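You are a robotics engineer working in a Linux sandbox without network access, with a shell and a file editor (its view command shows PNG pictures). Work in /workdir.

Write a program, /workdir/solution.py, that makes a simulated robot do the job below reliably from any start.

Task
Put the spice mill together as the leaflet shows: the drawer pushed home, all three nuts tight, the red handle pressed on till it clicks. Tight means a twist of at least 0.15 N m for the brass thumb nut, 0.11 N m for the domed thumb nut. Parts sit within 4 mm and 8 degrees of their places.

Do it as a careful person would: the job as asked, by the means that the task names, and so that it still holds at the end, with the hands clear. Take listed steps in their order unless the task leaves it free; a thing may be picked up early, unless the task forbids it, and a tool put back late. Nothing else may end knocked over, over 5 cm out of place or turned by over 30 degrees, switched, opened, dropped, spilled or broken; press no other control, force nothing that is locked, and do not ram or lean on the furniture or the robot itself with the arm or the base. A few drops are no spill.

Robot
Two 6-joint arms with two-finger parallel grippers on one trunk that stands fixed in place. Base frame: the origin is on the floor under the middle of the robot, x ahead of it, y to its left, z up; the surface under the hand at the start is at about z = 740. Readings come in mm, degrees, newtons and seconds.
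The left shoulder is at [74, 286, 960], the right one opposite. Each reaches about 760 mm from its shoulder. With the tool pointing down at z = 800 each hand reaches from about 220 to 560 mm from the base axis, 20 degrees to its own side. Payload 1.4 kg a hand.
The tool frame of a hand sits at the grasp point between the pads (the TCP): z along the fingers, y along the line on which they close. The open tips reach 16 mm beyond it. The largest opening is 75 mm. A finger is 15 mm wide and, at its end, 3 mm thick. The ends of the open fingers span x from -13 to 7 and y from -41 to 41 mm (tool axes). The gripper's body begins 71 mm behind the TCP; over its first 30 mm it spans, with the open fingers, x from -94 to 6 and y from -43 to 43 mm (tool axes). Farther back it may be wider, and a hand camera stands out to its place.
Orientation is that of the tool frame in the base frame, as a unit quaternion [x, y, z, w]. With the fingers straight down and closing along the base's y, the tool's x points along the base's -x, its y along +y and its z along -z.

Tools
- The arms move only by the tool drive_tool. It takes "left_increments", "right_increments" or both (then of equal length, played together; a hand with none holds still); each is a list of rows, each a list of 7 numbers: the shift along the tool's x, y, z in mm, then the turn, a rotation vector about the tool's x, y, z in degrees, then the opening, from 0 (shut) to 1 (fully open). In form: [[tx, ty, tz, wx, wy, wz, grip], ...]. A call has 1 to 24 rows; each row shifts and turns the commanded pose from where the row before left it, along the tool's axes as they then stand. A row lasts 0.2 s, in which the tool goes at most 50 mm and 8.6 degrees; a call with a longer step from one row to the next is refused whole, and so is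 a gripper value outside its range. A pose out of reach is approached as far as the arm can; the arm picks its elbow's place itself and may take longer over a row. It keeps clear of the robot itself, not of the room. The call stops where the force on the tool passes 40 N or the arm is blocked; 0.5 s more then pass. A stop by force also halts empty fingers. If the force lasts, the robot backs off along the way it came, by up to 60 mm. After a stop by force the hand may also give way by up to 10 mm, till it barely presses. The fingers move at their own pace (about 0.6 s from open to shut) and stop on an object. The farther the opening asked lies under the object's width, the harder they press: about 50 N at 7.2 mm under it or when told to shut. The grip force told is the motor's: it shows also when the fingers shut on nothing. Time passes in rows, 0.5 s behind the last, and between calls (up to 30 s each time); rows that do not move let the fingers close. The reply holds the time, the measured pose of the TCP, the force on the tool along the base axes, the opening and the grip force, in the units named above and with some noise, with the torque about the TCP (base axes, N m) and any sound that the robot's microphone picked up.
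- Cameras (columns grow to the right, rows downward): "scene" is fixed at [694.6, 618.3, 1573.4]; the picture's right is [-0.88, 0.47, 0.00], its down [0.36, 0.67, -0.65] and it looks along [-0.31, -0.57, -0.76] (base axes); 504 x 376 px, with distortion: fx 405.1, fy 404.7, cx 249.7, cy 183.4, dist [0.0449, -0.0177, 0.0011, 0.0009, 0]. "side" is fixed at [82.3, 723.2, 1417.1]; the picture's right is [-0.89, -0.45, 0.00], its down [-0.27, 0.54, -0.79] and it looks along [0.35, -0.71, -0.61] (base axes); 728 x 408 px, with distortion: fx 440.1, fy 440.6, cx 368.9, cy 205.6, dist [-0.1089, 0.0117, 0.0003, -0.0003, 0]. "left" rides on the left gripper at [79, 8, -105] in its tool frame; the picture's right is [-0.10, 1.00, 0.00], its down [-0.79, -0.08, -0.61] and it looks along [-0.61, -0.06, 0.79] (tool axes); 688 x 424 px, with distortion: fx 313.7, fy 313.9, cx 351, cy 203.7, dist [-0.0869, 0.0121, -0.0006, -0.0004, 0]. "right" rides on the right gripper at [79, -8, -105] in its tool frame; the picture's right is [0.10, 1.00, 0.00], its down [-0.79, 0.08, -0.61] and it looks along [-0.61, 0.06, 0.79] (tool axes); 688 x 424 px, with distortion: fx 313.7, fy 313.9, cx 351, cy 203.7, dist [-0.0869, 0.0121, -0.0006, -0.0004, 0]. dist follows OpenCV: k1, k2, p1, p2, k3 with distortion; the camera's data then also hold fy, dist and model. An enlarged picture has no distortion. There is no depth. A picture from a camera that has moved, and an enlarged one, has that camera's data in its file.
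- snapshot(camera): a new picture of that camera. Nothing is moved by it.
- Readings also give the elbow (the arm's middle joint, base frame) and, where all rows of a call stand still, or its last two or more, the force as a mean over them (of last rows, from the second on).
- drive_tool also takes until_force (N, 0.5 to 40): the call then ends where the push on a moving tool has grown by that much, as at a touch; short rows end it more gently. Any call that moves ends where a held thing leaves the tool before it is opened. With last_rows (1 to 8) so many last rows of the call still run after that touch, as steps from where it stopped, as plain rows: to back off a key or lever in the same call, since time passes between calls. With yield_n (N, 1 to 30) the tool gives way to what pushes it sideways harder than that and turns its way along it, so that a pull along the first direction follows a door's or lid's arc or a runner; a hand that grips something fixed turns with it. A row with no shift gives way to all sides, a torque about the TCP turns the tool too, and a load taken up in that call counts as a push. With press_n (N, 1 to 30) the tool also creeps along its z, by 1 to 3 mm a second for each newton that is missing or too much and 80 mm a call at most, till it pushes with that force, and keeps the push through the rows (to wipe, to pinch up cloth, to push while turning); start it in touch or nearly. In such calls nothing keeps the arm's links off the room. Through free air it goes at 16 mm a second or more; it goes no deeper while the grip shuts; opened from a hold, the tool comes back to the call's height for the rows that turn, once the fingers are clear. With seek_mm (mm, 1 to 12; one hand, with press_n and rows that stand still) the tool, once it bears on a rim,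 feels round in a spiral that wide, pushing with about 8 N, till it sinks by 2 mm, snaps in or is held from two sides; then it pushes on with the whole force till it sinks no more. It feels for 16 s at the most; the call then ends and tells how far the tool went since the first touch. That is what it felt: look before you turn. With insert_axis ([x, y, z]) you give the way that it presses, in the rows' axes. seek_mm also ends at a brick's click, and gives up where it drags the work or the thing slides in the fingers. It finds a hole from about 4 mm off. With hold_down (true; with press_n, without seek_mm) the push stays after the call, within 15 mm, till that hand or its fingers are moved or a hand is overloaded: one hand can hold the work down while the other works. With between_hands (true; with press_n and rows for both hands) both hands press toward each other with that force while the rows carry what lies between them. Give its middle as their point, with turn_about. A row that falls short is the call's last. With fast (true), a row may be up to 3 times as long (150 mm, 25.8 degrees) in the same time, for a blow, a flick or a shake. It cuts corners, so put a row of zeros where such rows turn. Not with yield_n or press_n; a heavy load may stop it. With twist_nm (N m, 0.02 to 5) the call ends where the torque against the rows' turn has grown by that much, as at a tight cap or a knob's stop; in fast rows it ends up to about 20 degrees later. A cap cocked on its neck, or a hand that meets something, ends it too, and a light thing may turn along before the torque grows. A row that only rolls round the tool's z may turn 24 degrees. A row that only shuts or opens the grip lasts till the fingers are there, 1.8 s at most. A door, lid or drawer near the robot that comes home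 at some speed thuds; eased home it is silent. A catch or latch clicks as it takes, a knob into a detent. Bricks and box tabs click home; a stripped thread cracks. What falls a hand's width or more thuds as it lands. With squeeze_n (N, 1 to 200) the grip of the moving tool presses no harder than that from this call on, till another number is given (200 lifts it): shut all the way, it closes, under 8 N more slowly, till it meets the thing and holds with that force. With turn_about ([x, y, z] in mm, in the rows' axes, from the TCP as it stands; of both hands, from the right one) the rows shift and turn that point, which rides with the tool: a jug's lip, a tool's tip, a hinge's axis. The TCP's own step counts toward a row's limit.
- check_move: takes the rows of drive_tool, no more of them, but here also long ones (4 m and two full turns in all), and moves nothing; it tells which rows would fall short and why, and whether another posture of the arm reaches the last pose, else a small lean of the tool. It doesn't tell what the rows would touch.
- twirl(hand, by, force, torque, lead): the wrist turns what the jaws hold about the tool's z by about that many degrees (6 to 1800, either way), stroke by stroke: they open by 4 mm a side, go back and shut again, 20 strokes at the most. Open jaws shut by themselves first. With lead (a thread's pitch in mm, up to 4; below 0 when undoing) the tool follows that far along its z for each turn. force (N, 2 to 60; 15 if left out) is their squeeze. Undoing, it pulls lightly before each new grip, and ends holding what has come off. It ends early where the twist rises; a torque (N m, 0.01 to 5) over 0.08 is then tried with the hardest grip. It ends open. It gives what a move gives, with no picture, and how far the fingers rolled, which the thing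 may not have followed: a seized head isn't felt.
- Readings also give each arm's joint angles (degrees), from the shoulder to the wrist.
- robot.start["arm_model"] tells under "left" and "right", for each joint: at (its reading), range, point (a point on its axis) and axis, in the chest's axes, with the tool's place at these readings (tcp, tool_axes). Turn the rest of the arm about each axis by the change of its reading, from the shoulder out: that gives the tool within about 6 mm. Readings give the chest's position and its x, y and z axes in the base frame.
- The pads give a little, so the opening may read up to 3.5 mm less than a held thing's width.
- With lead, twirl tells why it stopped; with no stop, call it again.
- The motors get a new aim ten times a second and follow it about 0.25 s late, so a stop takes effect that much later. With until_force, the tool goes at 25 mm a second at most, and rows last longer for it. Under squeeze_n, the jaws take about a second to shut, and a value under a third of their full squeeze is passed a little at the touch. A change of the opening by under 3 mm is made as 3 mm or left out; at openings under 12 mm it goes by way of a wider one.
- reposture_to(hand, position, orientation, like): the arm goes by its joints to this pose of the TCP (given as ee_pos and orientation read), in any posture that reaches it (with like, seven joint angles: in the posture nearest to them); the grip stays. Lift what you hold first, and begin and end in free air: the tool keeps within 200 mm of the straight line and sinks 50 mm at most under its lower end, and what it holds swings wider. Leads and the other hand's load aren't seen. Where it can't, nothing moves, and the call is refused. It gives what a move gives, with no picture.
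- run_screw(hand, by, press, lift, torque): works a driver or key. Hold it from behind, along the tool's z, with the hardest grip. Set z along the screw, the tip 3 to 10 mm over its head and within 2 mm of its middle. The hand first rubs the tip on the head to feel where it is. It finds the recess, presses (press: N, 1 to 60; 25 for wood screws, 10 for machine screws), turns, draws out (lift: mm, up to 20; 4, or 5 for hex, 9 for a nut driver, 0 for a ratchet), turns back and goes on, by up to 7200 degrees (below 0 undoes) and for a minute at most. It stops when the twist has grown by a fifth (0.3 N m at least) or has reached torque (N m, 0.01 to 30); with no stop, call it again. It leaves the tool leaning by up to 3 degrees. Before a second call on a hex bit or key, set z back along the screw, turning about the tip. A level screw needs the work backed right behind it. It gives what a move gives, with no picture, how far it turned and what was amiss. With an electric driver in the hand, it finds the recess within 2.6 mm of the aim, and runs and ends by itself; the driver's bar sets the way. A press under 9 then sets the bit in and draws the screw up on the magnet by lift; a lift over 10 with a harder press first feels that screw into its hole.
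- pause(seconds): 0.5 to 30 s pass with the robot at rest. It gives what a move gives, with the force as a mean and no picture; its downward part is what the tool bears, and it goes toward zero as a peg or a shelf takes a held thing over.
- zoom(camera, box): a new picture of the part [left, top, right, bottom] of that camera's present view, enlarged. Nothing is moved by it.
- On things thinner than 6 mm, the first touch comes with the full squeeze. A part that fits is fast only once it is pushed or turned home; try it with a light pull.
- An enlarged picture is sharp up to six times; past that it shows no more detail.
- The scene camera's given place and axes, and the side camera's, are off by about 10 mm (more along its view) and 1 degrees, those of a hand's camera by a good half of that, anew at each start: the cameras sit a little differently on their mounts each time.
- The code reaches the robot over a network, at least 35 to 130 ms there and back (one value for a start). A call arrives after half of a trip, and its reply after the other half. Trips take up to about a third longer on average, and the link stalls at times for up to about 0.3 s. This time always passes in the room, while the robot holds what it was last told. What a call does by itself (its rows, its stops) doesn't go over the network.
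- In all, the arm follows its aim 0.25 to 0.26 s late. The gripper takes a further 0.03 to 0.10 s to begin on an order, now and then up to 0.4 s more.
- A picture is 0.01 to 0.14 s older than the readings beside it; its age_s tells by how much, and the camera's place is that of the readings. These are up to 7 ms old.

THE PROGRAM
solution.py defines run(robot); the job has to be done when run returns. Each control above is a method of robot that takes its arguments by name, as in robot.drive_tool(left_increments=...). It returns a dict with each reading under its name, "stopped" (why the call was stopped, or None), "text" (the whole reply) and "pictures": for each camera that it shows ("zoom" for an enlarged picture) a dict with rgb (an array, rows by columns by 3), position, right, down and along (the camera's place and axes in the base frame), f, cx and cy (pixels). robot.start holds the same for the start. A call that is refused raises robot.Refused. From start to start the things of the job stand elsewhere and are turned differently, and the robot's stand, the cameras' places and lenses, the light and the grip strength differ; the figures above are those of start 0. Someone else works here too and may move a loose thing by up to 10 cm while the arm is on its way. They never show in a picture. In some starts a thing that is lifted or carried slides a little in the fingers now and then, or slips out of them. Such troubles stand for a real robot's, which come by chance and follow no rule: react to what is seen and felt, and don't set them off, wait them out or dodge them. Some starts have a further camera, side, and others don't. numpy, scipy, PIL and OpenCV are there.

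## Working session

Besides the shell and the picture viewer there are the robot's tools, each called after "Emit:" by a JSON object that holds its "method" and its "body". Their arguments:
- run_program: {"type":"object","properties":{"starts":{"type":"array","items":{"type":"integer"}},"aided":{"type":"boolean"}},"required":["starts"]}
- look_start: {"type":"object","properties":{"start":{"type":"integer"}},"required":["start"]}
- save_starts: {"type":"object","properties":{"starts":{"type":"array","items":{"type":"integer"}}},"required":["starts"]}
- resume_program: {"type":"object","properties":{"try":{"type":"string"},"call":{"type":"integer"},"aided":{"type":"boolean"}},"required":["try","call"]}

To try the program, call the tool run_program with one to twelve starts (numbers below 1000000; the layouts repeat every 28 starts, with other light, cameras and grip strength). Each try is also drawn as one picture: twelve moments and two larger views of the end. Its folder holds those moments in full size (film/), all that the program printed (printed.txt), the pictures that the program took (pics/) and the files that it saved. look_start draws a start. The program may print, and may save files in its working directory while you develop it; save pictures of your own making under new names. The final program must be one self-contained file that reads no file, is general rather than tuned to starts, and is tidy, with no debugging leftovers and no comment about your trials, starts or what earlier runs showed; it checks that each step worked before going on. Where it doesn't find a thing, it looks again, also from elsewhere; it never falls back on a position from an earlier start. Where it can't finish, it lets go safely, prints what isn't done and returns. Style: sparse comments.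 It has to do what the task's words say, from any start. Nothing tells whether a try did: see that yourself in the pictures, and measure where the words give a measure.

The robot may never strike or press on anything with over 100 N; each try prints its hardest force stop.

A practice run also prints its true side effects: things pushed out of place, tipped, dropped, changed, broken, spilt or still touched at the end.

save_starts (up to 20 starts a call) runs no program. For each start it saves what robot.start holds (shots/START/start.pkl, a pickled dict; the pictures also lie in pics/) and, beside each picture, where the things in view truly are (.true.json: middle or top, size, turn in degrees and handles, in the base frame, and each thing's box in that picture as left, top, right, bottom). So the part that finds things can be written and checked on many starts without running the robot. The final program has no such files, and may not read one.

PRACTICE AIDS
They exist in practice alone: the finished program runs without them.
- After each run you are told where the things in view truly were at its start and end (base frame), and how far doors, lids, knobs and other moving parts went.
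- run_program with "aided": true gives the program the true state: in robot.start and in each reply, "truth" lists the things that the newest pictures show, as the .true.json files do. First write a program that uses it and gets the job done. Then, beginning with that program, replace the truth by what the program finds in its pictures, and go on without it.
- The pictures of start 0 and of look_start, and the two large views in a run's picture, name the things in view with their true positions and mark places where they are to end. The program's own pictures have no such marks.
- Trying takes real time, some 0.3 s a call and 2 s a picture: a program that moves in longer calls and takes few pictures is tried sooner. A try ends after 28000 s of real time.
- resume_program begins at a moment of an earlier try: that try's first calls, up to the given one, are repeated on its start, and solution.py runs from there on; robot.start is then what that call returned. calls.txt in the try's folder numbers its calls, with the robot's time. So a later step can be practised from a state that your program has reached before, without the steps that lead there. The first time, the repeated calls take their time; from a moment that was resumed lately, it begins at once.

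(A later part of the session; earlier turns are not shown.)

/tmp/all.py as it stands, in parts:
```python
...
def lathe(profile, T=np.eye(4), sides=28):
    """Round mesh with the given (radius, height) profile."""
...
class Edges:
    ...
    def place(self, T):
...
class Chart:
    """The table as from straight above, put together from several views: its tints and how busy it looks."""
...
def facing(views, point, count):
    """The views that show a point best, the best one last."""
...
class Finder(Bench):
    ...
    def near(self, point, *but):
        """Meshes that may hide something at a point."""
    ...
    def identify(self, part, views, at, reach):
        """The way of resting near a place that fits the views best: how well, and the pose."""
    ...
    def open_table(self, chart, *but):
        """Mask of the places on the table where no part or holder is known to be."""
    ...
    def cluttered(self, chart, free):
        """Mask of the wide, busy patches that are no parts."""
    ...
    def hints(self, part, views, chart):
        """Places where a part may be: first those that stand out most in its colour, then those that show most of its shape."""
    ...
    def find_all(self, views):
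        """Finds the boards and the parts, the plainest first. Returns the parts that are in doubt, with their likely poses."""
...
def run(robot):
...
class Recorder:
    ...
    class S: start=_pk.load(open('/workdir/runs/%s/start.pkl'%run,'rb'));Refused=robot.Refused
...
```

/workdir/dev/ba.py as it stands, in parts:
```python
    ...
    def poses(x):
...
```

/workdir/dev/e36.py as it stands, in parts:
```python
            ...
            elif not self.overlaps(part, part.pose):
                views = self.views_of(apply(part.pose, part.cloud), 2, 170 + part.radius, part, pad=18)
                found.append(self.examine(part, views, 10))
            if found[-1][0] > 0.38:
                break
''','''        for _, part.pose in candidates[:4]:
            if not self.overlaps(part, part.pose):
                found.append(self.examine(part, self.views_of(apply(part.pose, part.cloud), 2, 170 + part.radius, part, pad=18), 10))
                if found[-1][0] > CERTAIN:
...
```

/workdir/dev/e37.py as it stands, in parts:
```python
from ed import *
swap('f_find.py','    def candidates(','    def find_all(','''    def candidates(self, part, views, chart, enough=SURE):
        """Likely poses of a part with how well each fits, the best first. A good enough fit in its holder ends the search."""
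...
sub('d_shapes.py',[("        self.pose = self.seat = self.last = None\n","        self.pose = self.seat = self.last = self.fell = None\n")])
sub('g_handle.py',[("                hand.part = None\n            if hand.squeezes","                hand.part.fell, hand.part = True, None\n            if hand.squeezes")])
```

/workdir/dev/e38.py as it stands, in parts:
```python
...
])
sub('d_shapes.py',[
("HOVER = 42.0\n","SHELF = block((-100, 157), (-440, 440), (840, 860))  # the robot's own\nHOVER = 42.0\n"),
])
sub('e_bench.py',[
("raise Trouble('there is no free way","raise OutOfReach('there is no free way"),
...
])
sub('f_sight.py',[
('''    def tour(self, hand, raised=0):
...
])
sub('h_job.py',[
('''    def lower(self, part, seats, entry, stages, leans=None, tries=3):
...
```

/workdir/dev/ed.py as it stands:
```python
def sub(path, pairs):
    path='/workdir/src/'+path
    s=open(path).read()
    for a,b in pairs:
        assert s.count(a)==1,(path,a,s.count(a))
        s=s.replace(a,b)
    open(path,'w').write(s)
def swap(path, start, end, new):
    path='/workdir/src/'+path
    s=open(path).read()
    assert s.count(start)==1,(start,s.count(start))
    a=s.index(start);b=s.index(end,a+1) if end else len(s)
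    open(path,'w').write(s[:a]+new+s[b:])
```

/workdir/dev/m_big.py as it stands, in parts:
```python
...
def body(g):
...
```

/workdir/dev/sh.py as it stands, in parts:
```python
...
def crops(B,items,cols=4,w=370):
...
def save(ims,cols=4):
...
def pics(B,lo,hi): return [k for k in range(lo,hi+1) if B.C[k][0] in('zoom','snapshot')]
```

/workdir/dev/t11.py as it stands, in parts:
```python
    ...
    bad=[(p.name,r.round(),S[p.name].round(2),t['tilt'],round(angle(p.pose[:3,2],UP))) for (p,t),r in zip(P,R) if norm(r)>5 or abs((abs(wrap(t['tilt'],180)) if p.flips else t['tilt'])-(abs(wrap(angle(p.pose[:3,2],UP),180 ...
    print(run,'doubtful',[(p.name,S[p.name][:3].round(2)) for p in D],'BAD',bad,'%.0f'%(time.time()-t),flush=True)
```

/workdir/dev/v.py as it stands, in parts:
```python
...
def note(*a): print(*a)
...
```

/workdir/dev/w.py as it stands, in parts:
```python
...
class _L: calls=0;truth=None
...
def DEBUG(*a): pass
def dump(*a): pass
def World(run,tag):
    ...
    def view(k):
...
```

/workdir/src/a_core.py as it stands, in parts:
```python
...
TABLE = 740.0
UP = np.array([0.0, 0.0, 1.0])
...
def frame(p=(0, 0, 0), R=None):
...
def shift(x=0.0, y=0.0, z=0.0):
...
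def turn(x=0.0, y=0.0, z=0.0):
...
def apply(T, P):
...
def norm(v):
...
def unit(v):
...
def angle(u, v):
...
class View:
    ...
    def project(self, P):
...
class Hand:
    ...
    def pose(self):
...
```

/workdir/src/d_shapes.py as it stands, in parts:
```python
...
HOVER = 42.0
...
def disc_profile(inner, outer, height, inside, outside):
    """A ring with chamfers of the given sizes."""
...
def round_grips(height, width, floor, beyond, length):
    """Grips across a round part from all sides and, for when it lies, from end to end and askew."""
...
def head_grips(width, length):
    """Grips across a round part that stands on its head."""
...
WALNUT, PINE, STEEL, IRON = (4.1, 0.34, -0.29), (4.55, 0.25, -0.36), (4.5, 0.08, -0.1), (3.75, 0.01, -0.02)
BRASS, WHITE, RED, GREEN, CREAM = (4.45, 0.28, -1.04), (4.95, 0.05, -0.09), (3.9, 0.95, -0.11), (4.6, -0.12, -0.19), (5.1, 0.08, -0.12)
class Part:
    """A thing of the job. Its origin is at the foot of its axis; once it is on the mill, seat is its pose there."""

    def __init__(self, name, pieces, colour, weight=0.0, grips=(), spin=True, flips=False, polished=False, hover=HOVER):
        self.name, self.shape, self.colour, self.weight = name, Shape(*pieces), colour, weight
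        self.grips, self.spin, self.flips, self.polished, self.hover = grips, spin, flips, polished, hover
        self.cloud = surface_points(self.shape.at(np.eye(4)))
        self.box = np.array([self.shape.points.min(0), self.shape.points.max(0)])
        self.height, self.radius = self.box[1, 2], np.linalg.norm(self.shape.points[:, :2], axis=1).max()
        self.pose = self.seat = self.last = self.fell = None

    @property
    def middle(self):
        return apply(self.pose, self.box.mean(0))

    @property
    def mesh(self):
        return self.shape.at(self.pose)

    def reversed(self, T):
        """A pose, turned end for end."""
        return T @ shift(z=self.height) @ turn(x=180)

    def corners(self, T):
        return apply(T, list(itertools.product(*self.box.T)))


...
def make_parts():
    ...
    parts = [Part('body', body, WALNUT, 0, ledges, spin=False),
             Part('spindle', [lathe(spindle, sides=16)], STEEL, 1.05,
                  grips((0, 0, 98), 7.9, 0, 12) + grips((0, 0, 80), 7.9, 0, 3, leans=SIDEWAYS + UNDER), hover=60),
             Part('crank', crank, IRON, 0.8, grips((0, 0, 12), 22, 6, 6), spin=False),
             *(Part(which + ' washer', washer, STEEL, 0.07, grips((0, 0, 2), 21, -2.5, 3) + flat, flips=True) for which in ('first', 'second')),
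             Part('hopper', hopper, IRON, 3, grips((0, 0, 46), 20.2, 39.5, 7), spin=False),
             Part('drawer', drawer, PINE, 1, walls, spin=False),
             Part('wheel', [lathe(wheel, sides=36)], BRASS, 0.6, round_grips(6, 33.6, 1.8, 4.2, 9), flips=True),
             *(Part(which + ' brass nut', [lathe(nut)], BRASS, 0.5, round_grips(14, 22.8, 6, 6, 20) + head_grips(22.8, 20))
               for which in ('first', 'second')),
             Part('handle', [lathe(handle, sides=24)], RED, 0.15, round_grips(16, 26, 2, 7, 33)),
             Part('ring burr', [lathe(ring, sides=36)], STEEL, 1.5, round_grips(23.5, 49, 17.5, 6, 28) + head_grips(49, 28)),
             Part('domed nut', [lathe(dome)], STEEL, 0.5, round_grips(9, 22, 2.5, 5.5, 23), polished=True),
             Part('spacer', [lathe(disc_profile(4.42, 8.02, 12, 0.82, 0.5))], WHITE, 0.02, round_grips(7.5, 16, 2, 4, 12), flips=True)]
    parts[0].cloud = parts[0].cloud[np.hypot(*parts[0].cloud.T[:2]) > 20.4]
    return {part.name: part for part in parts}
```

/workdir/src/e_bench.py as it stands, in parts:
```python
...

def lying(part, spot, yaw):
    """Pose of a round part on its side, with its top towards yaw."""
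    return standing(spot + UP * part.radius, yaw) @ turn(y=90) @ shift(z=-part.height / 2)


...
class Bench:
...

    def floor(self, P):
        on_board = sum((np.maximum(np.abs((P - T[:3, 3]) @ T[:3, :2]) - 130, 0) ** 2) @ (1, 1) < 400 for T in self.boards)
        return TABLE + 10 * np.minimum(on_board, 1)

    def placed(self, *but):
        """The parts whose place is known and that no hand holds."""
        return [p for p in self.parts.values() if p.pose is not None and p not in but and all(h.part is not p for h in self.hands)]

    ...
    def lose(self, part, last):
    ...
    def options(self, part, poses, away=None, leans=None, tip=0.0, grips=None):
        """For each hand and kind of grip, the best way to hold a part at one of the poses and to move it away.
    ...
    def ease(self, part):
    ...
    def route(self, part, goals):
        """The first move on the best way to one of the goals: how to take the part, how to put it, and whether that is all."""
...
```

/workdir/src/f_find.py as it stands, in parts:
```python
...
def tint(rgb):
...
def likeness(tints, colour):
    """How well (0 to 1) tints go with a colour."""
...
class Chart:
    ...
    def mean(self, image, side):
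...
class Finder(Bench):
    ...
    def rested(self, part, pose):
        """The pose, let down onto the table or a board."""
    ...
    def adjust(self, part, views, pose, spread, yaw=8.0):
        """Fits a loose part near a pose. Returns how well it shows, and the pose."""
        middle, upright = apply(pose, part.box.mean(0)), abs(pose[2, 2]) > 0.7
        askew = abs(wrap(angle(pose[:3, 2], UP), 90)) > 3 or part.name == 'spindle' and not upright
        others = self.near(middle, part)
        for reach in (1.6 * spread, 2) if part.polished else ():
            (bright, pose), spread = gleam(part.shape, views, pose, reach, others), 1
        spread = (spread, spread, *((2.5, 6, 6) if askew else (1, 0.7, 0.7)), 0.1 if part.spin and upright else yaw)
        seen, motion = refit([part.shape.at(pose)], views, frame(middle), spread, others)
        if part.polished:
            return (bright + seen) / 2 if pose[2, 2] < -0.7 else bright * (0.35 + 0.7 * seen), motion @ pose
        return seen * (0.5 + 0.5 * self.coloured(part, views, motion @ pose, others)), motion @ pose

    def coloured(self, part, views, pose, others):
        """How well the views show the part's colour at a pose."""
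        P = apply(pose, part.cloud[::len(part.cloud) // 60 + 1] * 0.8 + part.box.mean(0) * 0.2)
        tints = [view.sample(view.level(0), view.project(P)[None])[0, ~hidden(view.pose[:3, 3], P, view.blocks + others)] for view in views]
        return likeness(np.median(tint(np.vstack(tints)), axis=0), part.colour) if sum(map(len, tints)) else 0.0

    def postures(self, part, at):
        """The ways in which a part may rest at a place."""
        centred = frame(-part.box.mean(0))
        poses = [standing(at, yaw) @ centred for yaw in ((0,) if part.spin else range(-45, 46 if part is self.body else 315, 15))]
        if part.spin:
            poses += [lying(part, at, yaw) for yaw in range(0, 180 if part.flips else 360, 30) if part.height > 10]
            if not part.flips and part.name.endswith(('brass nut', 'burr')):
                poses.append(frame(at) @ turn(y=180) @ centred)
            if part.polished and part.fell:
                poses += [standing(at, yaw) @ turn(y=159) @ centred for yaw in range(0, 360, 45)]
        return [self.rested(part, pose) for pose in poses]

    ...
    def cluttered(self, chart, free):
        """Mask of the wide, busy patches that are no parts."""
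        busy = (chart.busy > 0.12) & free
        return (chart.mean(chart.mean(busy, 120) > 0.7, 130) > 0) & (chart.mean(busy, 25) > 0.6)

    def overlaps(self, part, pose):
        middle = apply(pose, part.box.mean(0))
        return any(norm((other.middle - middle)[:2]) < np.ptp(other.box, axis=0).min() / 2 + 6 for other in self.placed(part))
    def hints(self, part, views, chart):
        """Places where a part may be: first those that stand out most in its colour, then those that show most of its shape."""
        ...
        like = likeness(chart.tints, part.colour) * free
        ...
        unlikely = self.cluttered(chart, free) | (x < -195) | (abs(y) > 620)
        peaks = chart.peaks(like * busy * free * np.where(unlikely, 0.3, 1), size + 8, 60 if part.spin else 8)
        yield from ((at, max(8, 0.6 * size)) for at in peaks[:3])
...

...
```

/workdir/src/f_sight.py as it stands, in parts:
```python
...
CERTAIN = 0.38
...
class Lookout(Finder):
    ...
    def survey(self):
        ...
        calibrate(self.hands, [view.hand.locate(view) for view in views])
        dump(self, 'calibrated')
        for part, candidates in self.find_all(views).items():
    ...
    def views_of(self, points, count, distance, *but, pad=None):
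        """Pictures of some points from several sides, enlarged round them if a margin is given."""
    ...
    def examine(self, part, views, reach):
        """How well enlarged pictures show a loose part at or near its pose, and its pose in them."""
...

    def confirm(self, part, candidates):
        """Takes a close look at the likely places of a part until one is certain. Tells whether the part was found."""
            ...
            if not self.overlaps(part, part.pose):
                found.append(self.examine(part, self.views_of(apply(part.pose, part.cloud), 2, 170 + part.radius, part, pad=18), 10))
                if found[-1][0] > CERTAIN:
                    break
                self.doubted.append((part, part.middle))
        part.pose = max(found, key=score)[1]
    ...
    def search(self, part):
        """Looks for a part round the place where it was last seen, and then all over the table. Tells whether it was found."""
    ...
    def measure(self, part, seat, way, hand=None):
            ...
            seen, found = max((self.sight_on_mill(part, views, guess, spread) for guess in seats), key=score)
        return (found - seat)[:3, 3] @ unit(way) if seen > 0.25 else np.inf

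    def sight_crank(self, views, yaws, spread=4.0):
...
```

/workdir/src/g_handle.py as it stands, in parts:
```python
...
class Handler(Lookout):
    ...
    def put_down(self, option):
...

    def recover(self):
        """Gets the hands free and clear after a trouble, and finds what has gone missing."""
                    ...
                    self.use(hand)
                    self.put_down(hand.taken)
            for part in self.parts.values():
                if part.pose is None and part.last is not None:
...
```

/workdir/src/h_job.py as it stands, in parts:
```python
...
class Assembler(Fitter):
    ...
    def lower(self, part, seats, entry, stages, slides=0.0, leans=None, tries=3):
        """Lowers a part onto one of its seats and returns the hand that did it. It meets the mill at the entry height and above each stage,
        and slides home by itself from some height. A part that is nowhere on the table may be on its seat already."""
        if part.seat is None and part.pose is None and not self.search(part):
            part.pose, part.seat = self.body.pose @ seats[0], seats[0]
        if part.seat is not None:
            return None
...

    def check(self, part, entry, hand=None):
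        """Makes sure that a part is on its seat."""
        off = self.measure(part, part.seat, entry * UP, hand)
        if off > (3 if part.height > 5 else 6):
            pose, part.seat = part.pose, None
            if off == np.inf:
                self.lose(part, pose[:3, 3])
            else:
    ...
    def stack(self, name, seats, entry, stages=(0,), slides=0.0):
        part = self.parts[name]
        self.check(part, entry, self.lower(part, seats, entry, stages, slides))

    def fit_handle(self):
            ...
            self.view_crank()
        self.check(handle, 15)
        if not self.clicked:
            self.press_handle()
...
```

```bash
cd /workdir/dev; export OMP_NUM_THREADS=1; cat > e39.py <<'E'
from ed import *
sub('d_shapes.py',[
("""polished=False, hover=HOVER):""","""polished=False, hover=HOVER, sag=0):"""),
("""        self.grips, self.spin, self.flips, self.polished, self.hover = grips, spin, flips, polished, hover
""","""        self.grips, self.spin, self.flips, self.polished, self.hover, self.sag = grips, spin, flips, polished, hover, sag
"""),
('''    """A thing of the job. Its origin is at the foot of its axis; once it is on the mill, seat is its pose there."""
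''','''    """A thing of the job. Its origin is at the foot of its axis; once it is on the mill, seat is its pose there.
    Lying on its side, a part with a flange may sag by some degrees onto its foot."""
'''),
("head_grips(22.8, 20))\n","head_grips(22.8, 20), sag=26)\n"),
("head_grips(49, 28)),\n","head_grips(49, 28), sag=16.7),\n"),
("""             Part('domed nut', [lathe(dome)], STEEL, 0.5, round_grips(9, 22, 2.5, 5.5, 23), polished=True),
             Part('spacer', [lathe(disc_profile(4.42, 8.02, 12, 0.82, 0.5))], WHITE, 0.02, round_grips(7.5, 16, 2, 4, 12), flips=True)]
""","""             Part('spacer', [lathe(disc_profile(4.42, 8.02, 12, 0.82, 0.5))], WHITE, 0.02, round_grips(7.5, 16, 2, 4, 12), flips=True),
             Part('domed nut', [lathe(dome)], STEEL, 0.5, round_grips(9, 22, 2.5, 5.5, 23), polished=True)]
"""),
])
sub('e_bench.py',[
("def lying(part, spot, yaw):","def lying(part, spot, yaw, sag=0):"),
("@ turn(y=90) @ shift(z=-part.height / 2)","@ turn(y=90 - sag) @ shift(z=-part.height / 2)"),
])
sub('f_find.py',[
("""            if not part.flips and part.name.endswith(('brass nut', 'burr')):
                poses.append(frame(at) @ turn(y=180) @ centred)
""","""            if part.sag:
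                poses += [frame(at) @ turn(y=180) @ centred, *(lying(part, at, yaw, part.sag) for yaw in range(0, 360, 30))]
"""),
("""        if part.polished:
            return (bright + seen) / 2 if pose[2, 2] < -0.7 else bright * (0.35 + 0.7 * seen), motion @ pose
        return seen * (0.5 + 0.5 * self.coloured(part, views, motion @ pose, others)), motion @ pose
""","""        colour, exposed = self.coloured(part, views, motion @ pose, others)
        if part.polished:
            seen = (bright + seen) / 2 if pose[2, 2] < -0.7 else bright * (0.35 + 0.7 * seen)
        else:
            seen *= 0.5 + 0.5 * colour
        return seen * min(exposed / 0.55, 1), motion @ pose
"""),
('''"""How well the views show the part's colour at a pose."""''','''"""How well the views show the part's colour at a pose, and what share of the part is open to the best two."""'''),
("""        return likeness(np.median(tint(np.vstack(tints)), axis=0), part.colour) if sum(map(len, tints)) else 0.0
""","""        exposed = np.mean(sorted(map(len, tints))[-2:]) / len(P)
        note('exposed', part.name, exposed)
        return likeness(np.median(tint(np.vstack(tints)), axis=0), part.colour) if exposed else 0.0, exposed
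"""),
])
E
python3 e39.py; cat v.py | head -20; sed -i "s/^def dump(\*a): pass/def dump(*a): pass/" w.py; grep -n "def resumed" -A14 dbg.py; grep -n "def dump" -A12 dbg.py
```

```text
from off import *
exec(source())
np.set_printoptions(suppress=True,linewidth=190,precision=2)
def note(*a): print(*a)
RUNS=['/workdir/runs/008_start%d'%k for k in (0,1,3,4,6,7,8,10)]
def load(path,cal=True):
    F=Fake(path);H={n:Hand(F,n) for n in ('left','right')};out=[]
    if cal:
        c=pickle.load(open(path+'/cal.pkl','rb'))
        for n,h in H.items():
            h.offsets,h.sag,h.tip,h.root,h.camera=c[0][n]
    tag={int(t[0][1:]):t[2:] for t in (l.split() for l in open(path+'/out.txt'))}
    for k,(name,a,r) in enumerate(F.C):
        if name=='drive_tool':
            for h in H.values(): h.reply=r
        if name in('snapshot','zoom'):
            h=H[a['camera']];v=View(list(with_rgb(r)['pictures'].values())[0]);v.hand=h;v.width=h.width;v.reading=v.given@inv(h.nominal);h.locate(v)
            v.tag=' '.join(tag[k]);v.truth=r['truth'];v.run=path.split('start')[-1];out.append(v)
    if cal:
        for v,p in zip([v for v in out if v.tag.startswith('survey')],c[1]): v.hand.locate(v,p)
30:def resumed(robot,run,tag):
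31-    class S: start=_pk.load(open('/workdir/runs/%s/start.pkl'%run,'rb'));Refused=robot.Refused
32-    B=Assembler(S)
33-    for h in B.hands: h.robot,h.reply=robot,robot.start
34-    restore(B,f'/workdir/runs/{run}/state_{tag}.pkl');return B
19:def dump(B,tag):
20-    S={'hands':[{k:(v.name if k=='part' and v else v._replace(hand=None,grip=tuple(v.grip))[:] if k=='taken' and v else v) for k,v in vars(h).items() if k not in('robot','reply','kin','lens','other')} for h in B.hands],
21-       'parts':{n:{k:v for k,v in vars(p).items() if k in('pose','seat','last')} for n,p in B.parts.items()},'boards':B.boards,'more':{k:getattr(B,k) for k in('reserved','clutter','tours','blocked')},'calls':_LOG[1].calls}
22-    _pk.dump(S,open('state_%s.pkl'%tag,'wb'));note('=== state',tag,'cpu %.0f'%_time.process_time())
23-def restore(B,path):
24-    S=_pk.load(open(path,'rb'))
25-    for h,v in zip(B.hands,S['hands']):
26-        vars(h).update(v);h.part=h.part and B.parts[h.part];h.taken=h.taken and Option(h.taken[0],h,Grip(*h.taken[2]),*h.taken[3:])
27-    for n,v in S['parts'].items(): vars(B.parts[n]).update(v)
28-    if S['boards']: B.set_boards(*S['boards'])
29-    vars(B).update(S['more']);_LOG[1].calls=S['calls']
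30-def resumed(robot,run,tag):
31-    class S: start=_pk.load(open('/workdir/runs/%s/start.pkl'%run,'rb'));Refused=robot.Refused
```

```bash
cd /workdir/dev; export OMP_NUM_THREADS=1; python3 - <<'E'
s=open('t11.py').read()
s=s.replace("    print(run,'doubtful'","    ex=[(p.name,round(e,2)) for p,_ in P if (e:=B.coloured(p,facing(V,p.middle,4),p.pose,B.near(p.middle,p))[1])<0.7]\n    print(run[4:],ex,'doubtful'").replace("(p.name,S[p.name][:3].round(2)) for p in D","(p.name,S[p.name][:3].round(2).tolist()) for p in D if 'washer' not in p.name")
open('t11.py','w').write(s)
E
(python3 t11.py ../runs/038_start* > /tmp/o1.txt 2>&1 &) ; python3 t11.py ../runs/037_start* > /tmp/o2.txt 2>&1; sleep 20; cat /tmp/o1.txt /tmp/o2.txt | sed 's/np.float64//g' | cut -c1-260
```

```text
start100 [] doubtful [] BAD [('domed nut', array([ 2., -2.,  1.]), array([0.54, 0.53, 0.51]), 0, 90)] 44
start101 [] doubtful [] BAD [] 29
   none domed nut
start104 [] doubtful [('domed nut', [])] BAD [] 34
start105 [] doubtful [] BAD [] 27
start119 [] doubtful [] BAD [('second brass nut', array([-2.,  1., -1.]), array([0.56, 0.48, 0.26, 0.26, 0.23, 0.23]), 0, 180)] 36
start93 [] doubtful [] BAD [] 25
start94 [] doubtful [('spacer', [0.47, 0.46, 0.41])] BAD [] 32
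start95 [] doubtful [] BAD [] 29
start96 [] doubtful [] BAD [] 24
start97 [] doubtful [] BAD [] 20
start98 [] doubtful [('domed nut', [0.48, 0.48, 0.48])] BAD [] 25
start74 [] doubtful [] BAD [] 27
start75 [] doubtful [] BAD [('second brass nut', array([-4.,  3., -1.]), array([0.53, 0.51, 0.38]), 0, 180)] 39
start77 [] doubtful [('crank', [0.45]), ('domed nut', [0.49, 0.48, 0.48])] BAD [] 42
start84 [] doubtful [] BAD [] 28
start85 [] doubtful [] BAD [] 18
start86 [] doubtful [] BAD [] 16
start87 [] doubtful [('crank', [0.46])] BAD [('domed nut', array([ 2., -2.,  1.]), array([0.5]), 0, 90)] 45
start88 [] doubtful [] BAD [] 19
start89 [] doubtful [] BAD [] 27
start90 [] doubtful [] BAD [] 27
start91 [] doubtful [('second brass nut', [0.49, 0.48, 0.28])] BAD [('second brass nut', array([-2., -1., -1.]), array([0.49, 0.48, 0.28, 0.28, 0.28]), 0, 90)] 28
start92 [] doubtful [] BAD [] 23
```

```bash
cd /workdir/dev; export OMP_NUM_THREADS=1; cat > t_.py <<'E'
from sh import *
B=World('038_start104','calibrated')
V=[B.view(k) for k in range(1,47) if B.C[k][0]=='snapshot'];K=[k for k in range(1,47) if B.C[k][0]=='snapshot']
B.find_all(V);p=B.parts['domed nut'];ch=Chart(V)
P=np.array([561,-511,761.])
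print('boards',[b[:3,3] for b in B.boards],B.centre)
sp=B.parts['handle'].middle;print('handle',sp,[t['centre'] for t in V[1].truth if 'handle' in t['name']])
for at,r in B.hints(p,V,ch):
    s,T=B.identify(p,facing(V,at,4),at,r);print(at,round(s,2),T[:3,3])
for d in ((0,0,0),(-4,0,0),(4,4,0)):
    F=facing(V,P+d,4);s,T=B.identify(p,F,P+d,10);print('true',s,T[:3,3],T[2,2],[K[V.index(f)] for f in F])
free=B.open_table(ch,p);i=np.unravel_index(np.linalg.norm(ch.places-P,axis=2).argmin(),free.shape);print(free[i],B.cluttered(ch,free)[i],ch.busy[i],ch.tints[i])
im=crops(B,[(K[V.index(f)],P,60) for f in facing(V,P,6)])
c=np.exp(ch.tints[...,0]);c=np.dstack([c*np.exp(ch.tints[...,2]),c,c*np.exp(ch.tints[...,1])]).clip(0,255).astype(np.uint8)
im.append(cv2.resize(c[i[0]-60:i[0]+60,i[1]-60:i[1]+60],(370,370)));im.append(cv2.resize(np.dstack([ch.busy*400]*3).clip(0,255).astype(np.uint8)[i[0]-60:i[0]+60,i[1]-60:i[1]+60],(370,370)))
save(im)
E
python3 t_.py
```

```text
boards [array([ 473.62, -409.77,  750.  ]), array([483.43, 180.11, 750.  ])] [ 478.52 -114.83  740.  ]
handle [ 559.17 -452.85  762.72] [[573.0, -449.0, 763.0]]
[622.5  57.5 754. ] 0.08 [634.14  49.85 761.42]
[625.   77.5 754. ] 0.06 [640.86  79.17 760.74]
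[ 627.5 -352.5  754. ] 0.13 [ 637.69 -338.24  761.91]
[ 677.5 -347.5  751.5] 0.12 [ 691.01 -343.36  750.58]
[360.   22.5 761.5] 0.08 [374.78  21.18 754.41]
[317.5 165.  761.5] 0.05 [309.78 153.39 740.62]
[ 727.5 -362.5  751.5] 0.06 [ 739.63 -365.34  750.76]
[465.   17.5 761.5] 0.03 [462.31  27.59 759.26]
[317.5 102.5 761.5] 0.09 [308.84 124.79 750.76]
true 0.5832038881317264 [ 548.66 -517.07  749.64] 0.9999981398359093 [15, 13, 8, 6]
true 0.5807324354752121 [ 548.63 -517.07  749.65] 0.9999981627456025 [15, 13, 8, 6]
true 0.5822139941360143 [ 548.67 -517.07  749.62] 0.9999986715408052 [15, 13, 8, 6]
True True 0.33340728 [ 4.59 -0.09 -0.04]
```

View /tmp/a.png

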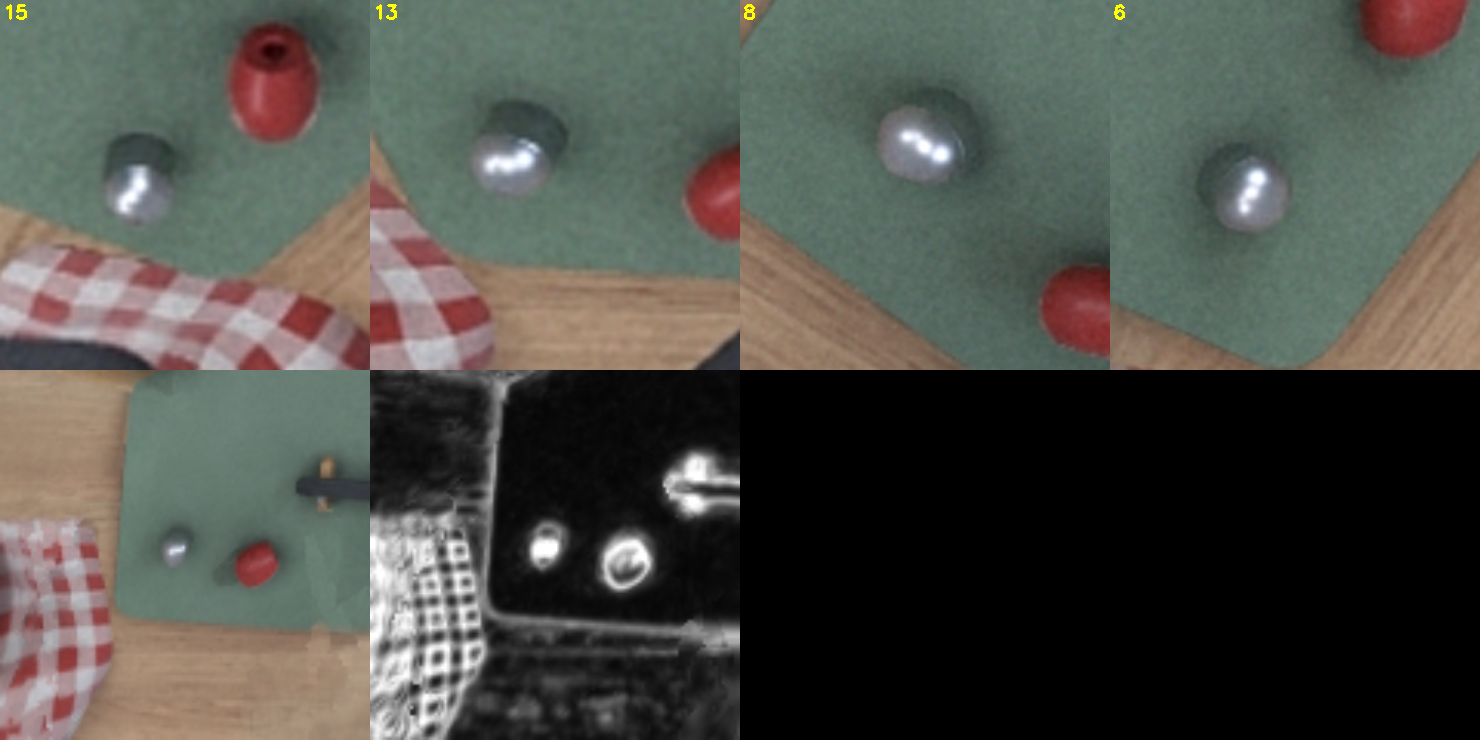

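```bash
cd /workdir/dev; export OMP_NUM_THREADS=1; cat > e40.py <<'E'
from ed import *
sub('f_find.py',[
("""        note('exposed', part.name, exposed)
""",""),
("""        busy = (chart.busy > 0.12) & free
        return (chart.mean(chart.mean(busy, 120) > 0.7, 130) > 0) & (chart.mean(busy, 25) > 0.6)
""","""        busy = (chart.busy > 0.12) & free
        wide, dense = chart.mean(busy, 120) > 0.7, (chart.mean(busy, 25) > 0.6) & (self.floor(chart.places) == TABLE)
        patches = cv2.connectedComponents(dense.astype(np.uint8))[1]
        return (chart.mean(wide, 130) > 0) & np.isin(patches, patches[wide & dense])
"""),
("size + 8, 60 if part.spin else 8)","size + 8, (60 if part.spin else 8) * min(1 + self.tours, 3))"),
])
swap('e_bench.py',"    def floor(self, P):","    def placed(",'''    def floor(self, P):
        on_board = sum((np.maximum(np.abs((P - T[:3, 3]) @ T[:3, :2]) - 130, 0) ** 2) @ (1, 1) < 400 for T in self.boards)
        return TABLE + 10 * np.minimum(on_board, 1)

''')
sub('f_sight.py',[
("""                found.append(self.examine(part, self.views_of(apply(part.pose, part.cloud), 2, 170 + part.radius, part, pad=18), 10))
                if found[-1][0] > CERTAIN:
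                    break
""","""                views = self.views_of(apply(part.pose, part.cloud), 2, 170 + part.radius, part, pad=18)
                seen, pose = self.examine(part, views, 10)
                if not 0.24 < seen < 0.5 or not self.mistaken(part, views, pose):
                    found.append((seen, pose))
                if found[-1][0] > CERTAIN:
                    break
"""),
("""    def confirm(self, part, candidates):""","""    def mistaken(self, part, views, pose):
        \"\"\"Whether a place shows another part of about the same size plainly.\"\"\"
        kept, part.pose = part.pose, None
        rivals = {other.radius: other for other in self.parts.values() if other.seat is None and 0 < abs(other.radius - part.radius) < 6}
        seen = [self.identify(other, views, apply(pose, part.box.mean(0)), 8)[0] for other in rivals.values() if other.spin and other.height > 5]
        note('rivals', part.name, np.array(seen))
        part.pose = kept
        return max(seen, default=0) > 0.62

    def confirm(self, part, candidates):"""),
("""        return (found - seat)[:3, 3] @ unit(way) if seen > 0.25 else np.inf
""","""        return (found - seat)[:3, 3] @ unit(way) if seen > (0.4 if part.spin else 0.28) else np.inf
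"""),
])
sub('g_handle.py',[
("""                    self.put_down(hand.taken)
""","""                    self.put_down(self.way_back(hand))
"""),
("""    def recover(self):""","""    def way_back(self, hand):
        \"\"\"How to put the held part back where it came from or, if that is the mill, in a free place.\"\"\"
        part, grip = hand.part, hand.taken.grip
        rests = self.rests(part, []) if norm((part.middle - self.body.middle)[:2]) < 110 and part.pose[2, 3] > TABLE + 55 else []
        puts = [put for puts, _ in rests for put in puts.values() if put.hand is hand and (put.grip is grip or part.spin and put.grip.lean == grip.lean)]
        return min(puts, key=score, default=hand.taken)

    def recover(self):"""),
])
sub('h_job.py',[
("""A part that is nowhere on the table may be on its seat already.\"\"\"
        if part.seat is None and part.pose is None and not self.search(part):
            part.pose, part.seat = self.body.pose @ seats[0], seats[0]
""","""A part that is nowhere on the table may be on its seat already.\"\"\"
        if part.seat is None and part.pose is None and not self.search(part):
            part.pose, part.seat = self.body.pose @ seats[0], seats[0]
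"""),
("""    def check(self, part, entry, hand=None):""","""    def check(self, part, entry, hand=None, allowed=3):"""),
("""        if off > (3 if part.height > 5 else 6):
""","""        if not -8 < off < allowed:
"""),
("""            if off == np.inf:
                self.lose(part, pose[:3, 3])""","""            if not 0 < off < np.inf:
                self.lose(part, pose[:3, 3])"""),
("""        self.check(part, entry, self.lower(part, seats, entry, stages, slides))""","""        self.check(part, entry, self.lower(part, seats, entry, stages, slides), 3 if part.height > 5 else 6)"""),
("""        self.check(handle, 15)
""","""        self.check(handle, 15, allowed=8)
"""),
])
E
python3 e40.py; cat > t_.py <<'E'
from sh import *
B=World('038_start101',2)
p=B.parts['ring burr']
for ks in ([191],[209,211]):
    V=[B.view(k) for k in ks];p.pose=B.rested(p,lying(p,np.array([327.5,-300,750]),-31))
    t=time.time();s,T=B.identify(p,V,np.array([327.5,-300,774]),12);print(s,apply(T,p.box.mean(0)),angle(T[:3,2],UP),time.time()-t)
p.pose=T;print('ease',B.ease(p))
r=B.route(p,B.options(p,[B.body.pose@shift(z=60)],30*UP));print([(o.hand.name,o.grip.lean,o.cost) for o in r[:2]],r[2])
B=World('038_start104','calibrated')
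V=[B.view(k) for k in range(1,47) if B.C[k][0]=='snapshot'];print(B.find_all(V).keys());p=B.parts['domed nut'];print(p.middle,len(B.clutter))
V=[B.view(k) for k in pics(B,56,61)];B.parts['spacer'].pose=None
p.pose=shift(469.8,-298.3,750);t=time.time();print(B.mistaken(p,V,p.pose),time.time()-t)
E
python3 t_.py
```

```text
0.49568436939079935 [ 320.27 -305.33  772.07] 73.3260551446778 0.39788103103637695
0.4575562934126204 [ 321.56 -306.43  773.26] 73.36172493877616 0.536931037902832
ease 0.8536433648287498
[('right', 42, np.float64(1.3238473370711894)), ('right', 42, np.float64(2.7280548654387395))] True
dict_keys([<v.Part object at 0x7eff34f319a0>, <v.Part object at 0x7eff34f31a90>])
[ 548.57 -516.98  761.24] 1911
False 1.3433306217193604
```

```bash
cd /workdir/dev; export OMP_NUM_THREADS=1; cat > t_.py <<'E'
from sh import *
B=World('038_start104',0)
V=[B.view(k) for k in pics(B,56,61)];sp=B.parts['spacer'];sp.pose=None;p=B.parts['domed nut'];at=p.middle;p.pose=None
for r in (8,12):
    s,T=B.identify(sp,V,at,r);print(s,T[:3,3],T[2,2],B.coloured(sp,V,T,[]))
print(V[0].project(at),V[0].rgb.shape,pics(B,56,61))
E
python3 t_.py; grep -h "examine spacer" ../runs/03[578]_start*/out.txt | awk '{print $5}' | tr -d '[]' | sort | tr '\n' ' '
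```

```text
0.5893863616095386 [ 467.03 -298.66  751.12] 0.9999940707498637 (np.float64(0.48225369201260776), np.float64(1.0))
0.5897038544602177 [ 467.03 -298.66  751.12] 0.9999941690122426 (np.float64(0.4828386783064949), np.float64(1.0))
[377.91 213.16] (420, 688, 3) [57, 61]
0.01 0.01 0.03 0.04 0.05 0.05 0.06 0.07 0.07 0.09 0.1 0.1 0.11 0.12 0.12 0.13 0.14 0.16 0.17 0.21 0.22 0.29 0.48 0.49 0.51 0.52 0.56 0.57 0.62 0.62 0.63 0.65 0.65 0.66 0.66 0.67 0.68 0.68 0.68 0.68 0.69 0.7 0.7 0.71 0.71 0.71 0.72 0.72 0.72 0.73 0.73 0.74 0.74 0.75 0.75 0.75 0.76 0.76 0.77 0.77 0.77 0.78 0.78 0.8 
```

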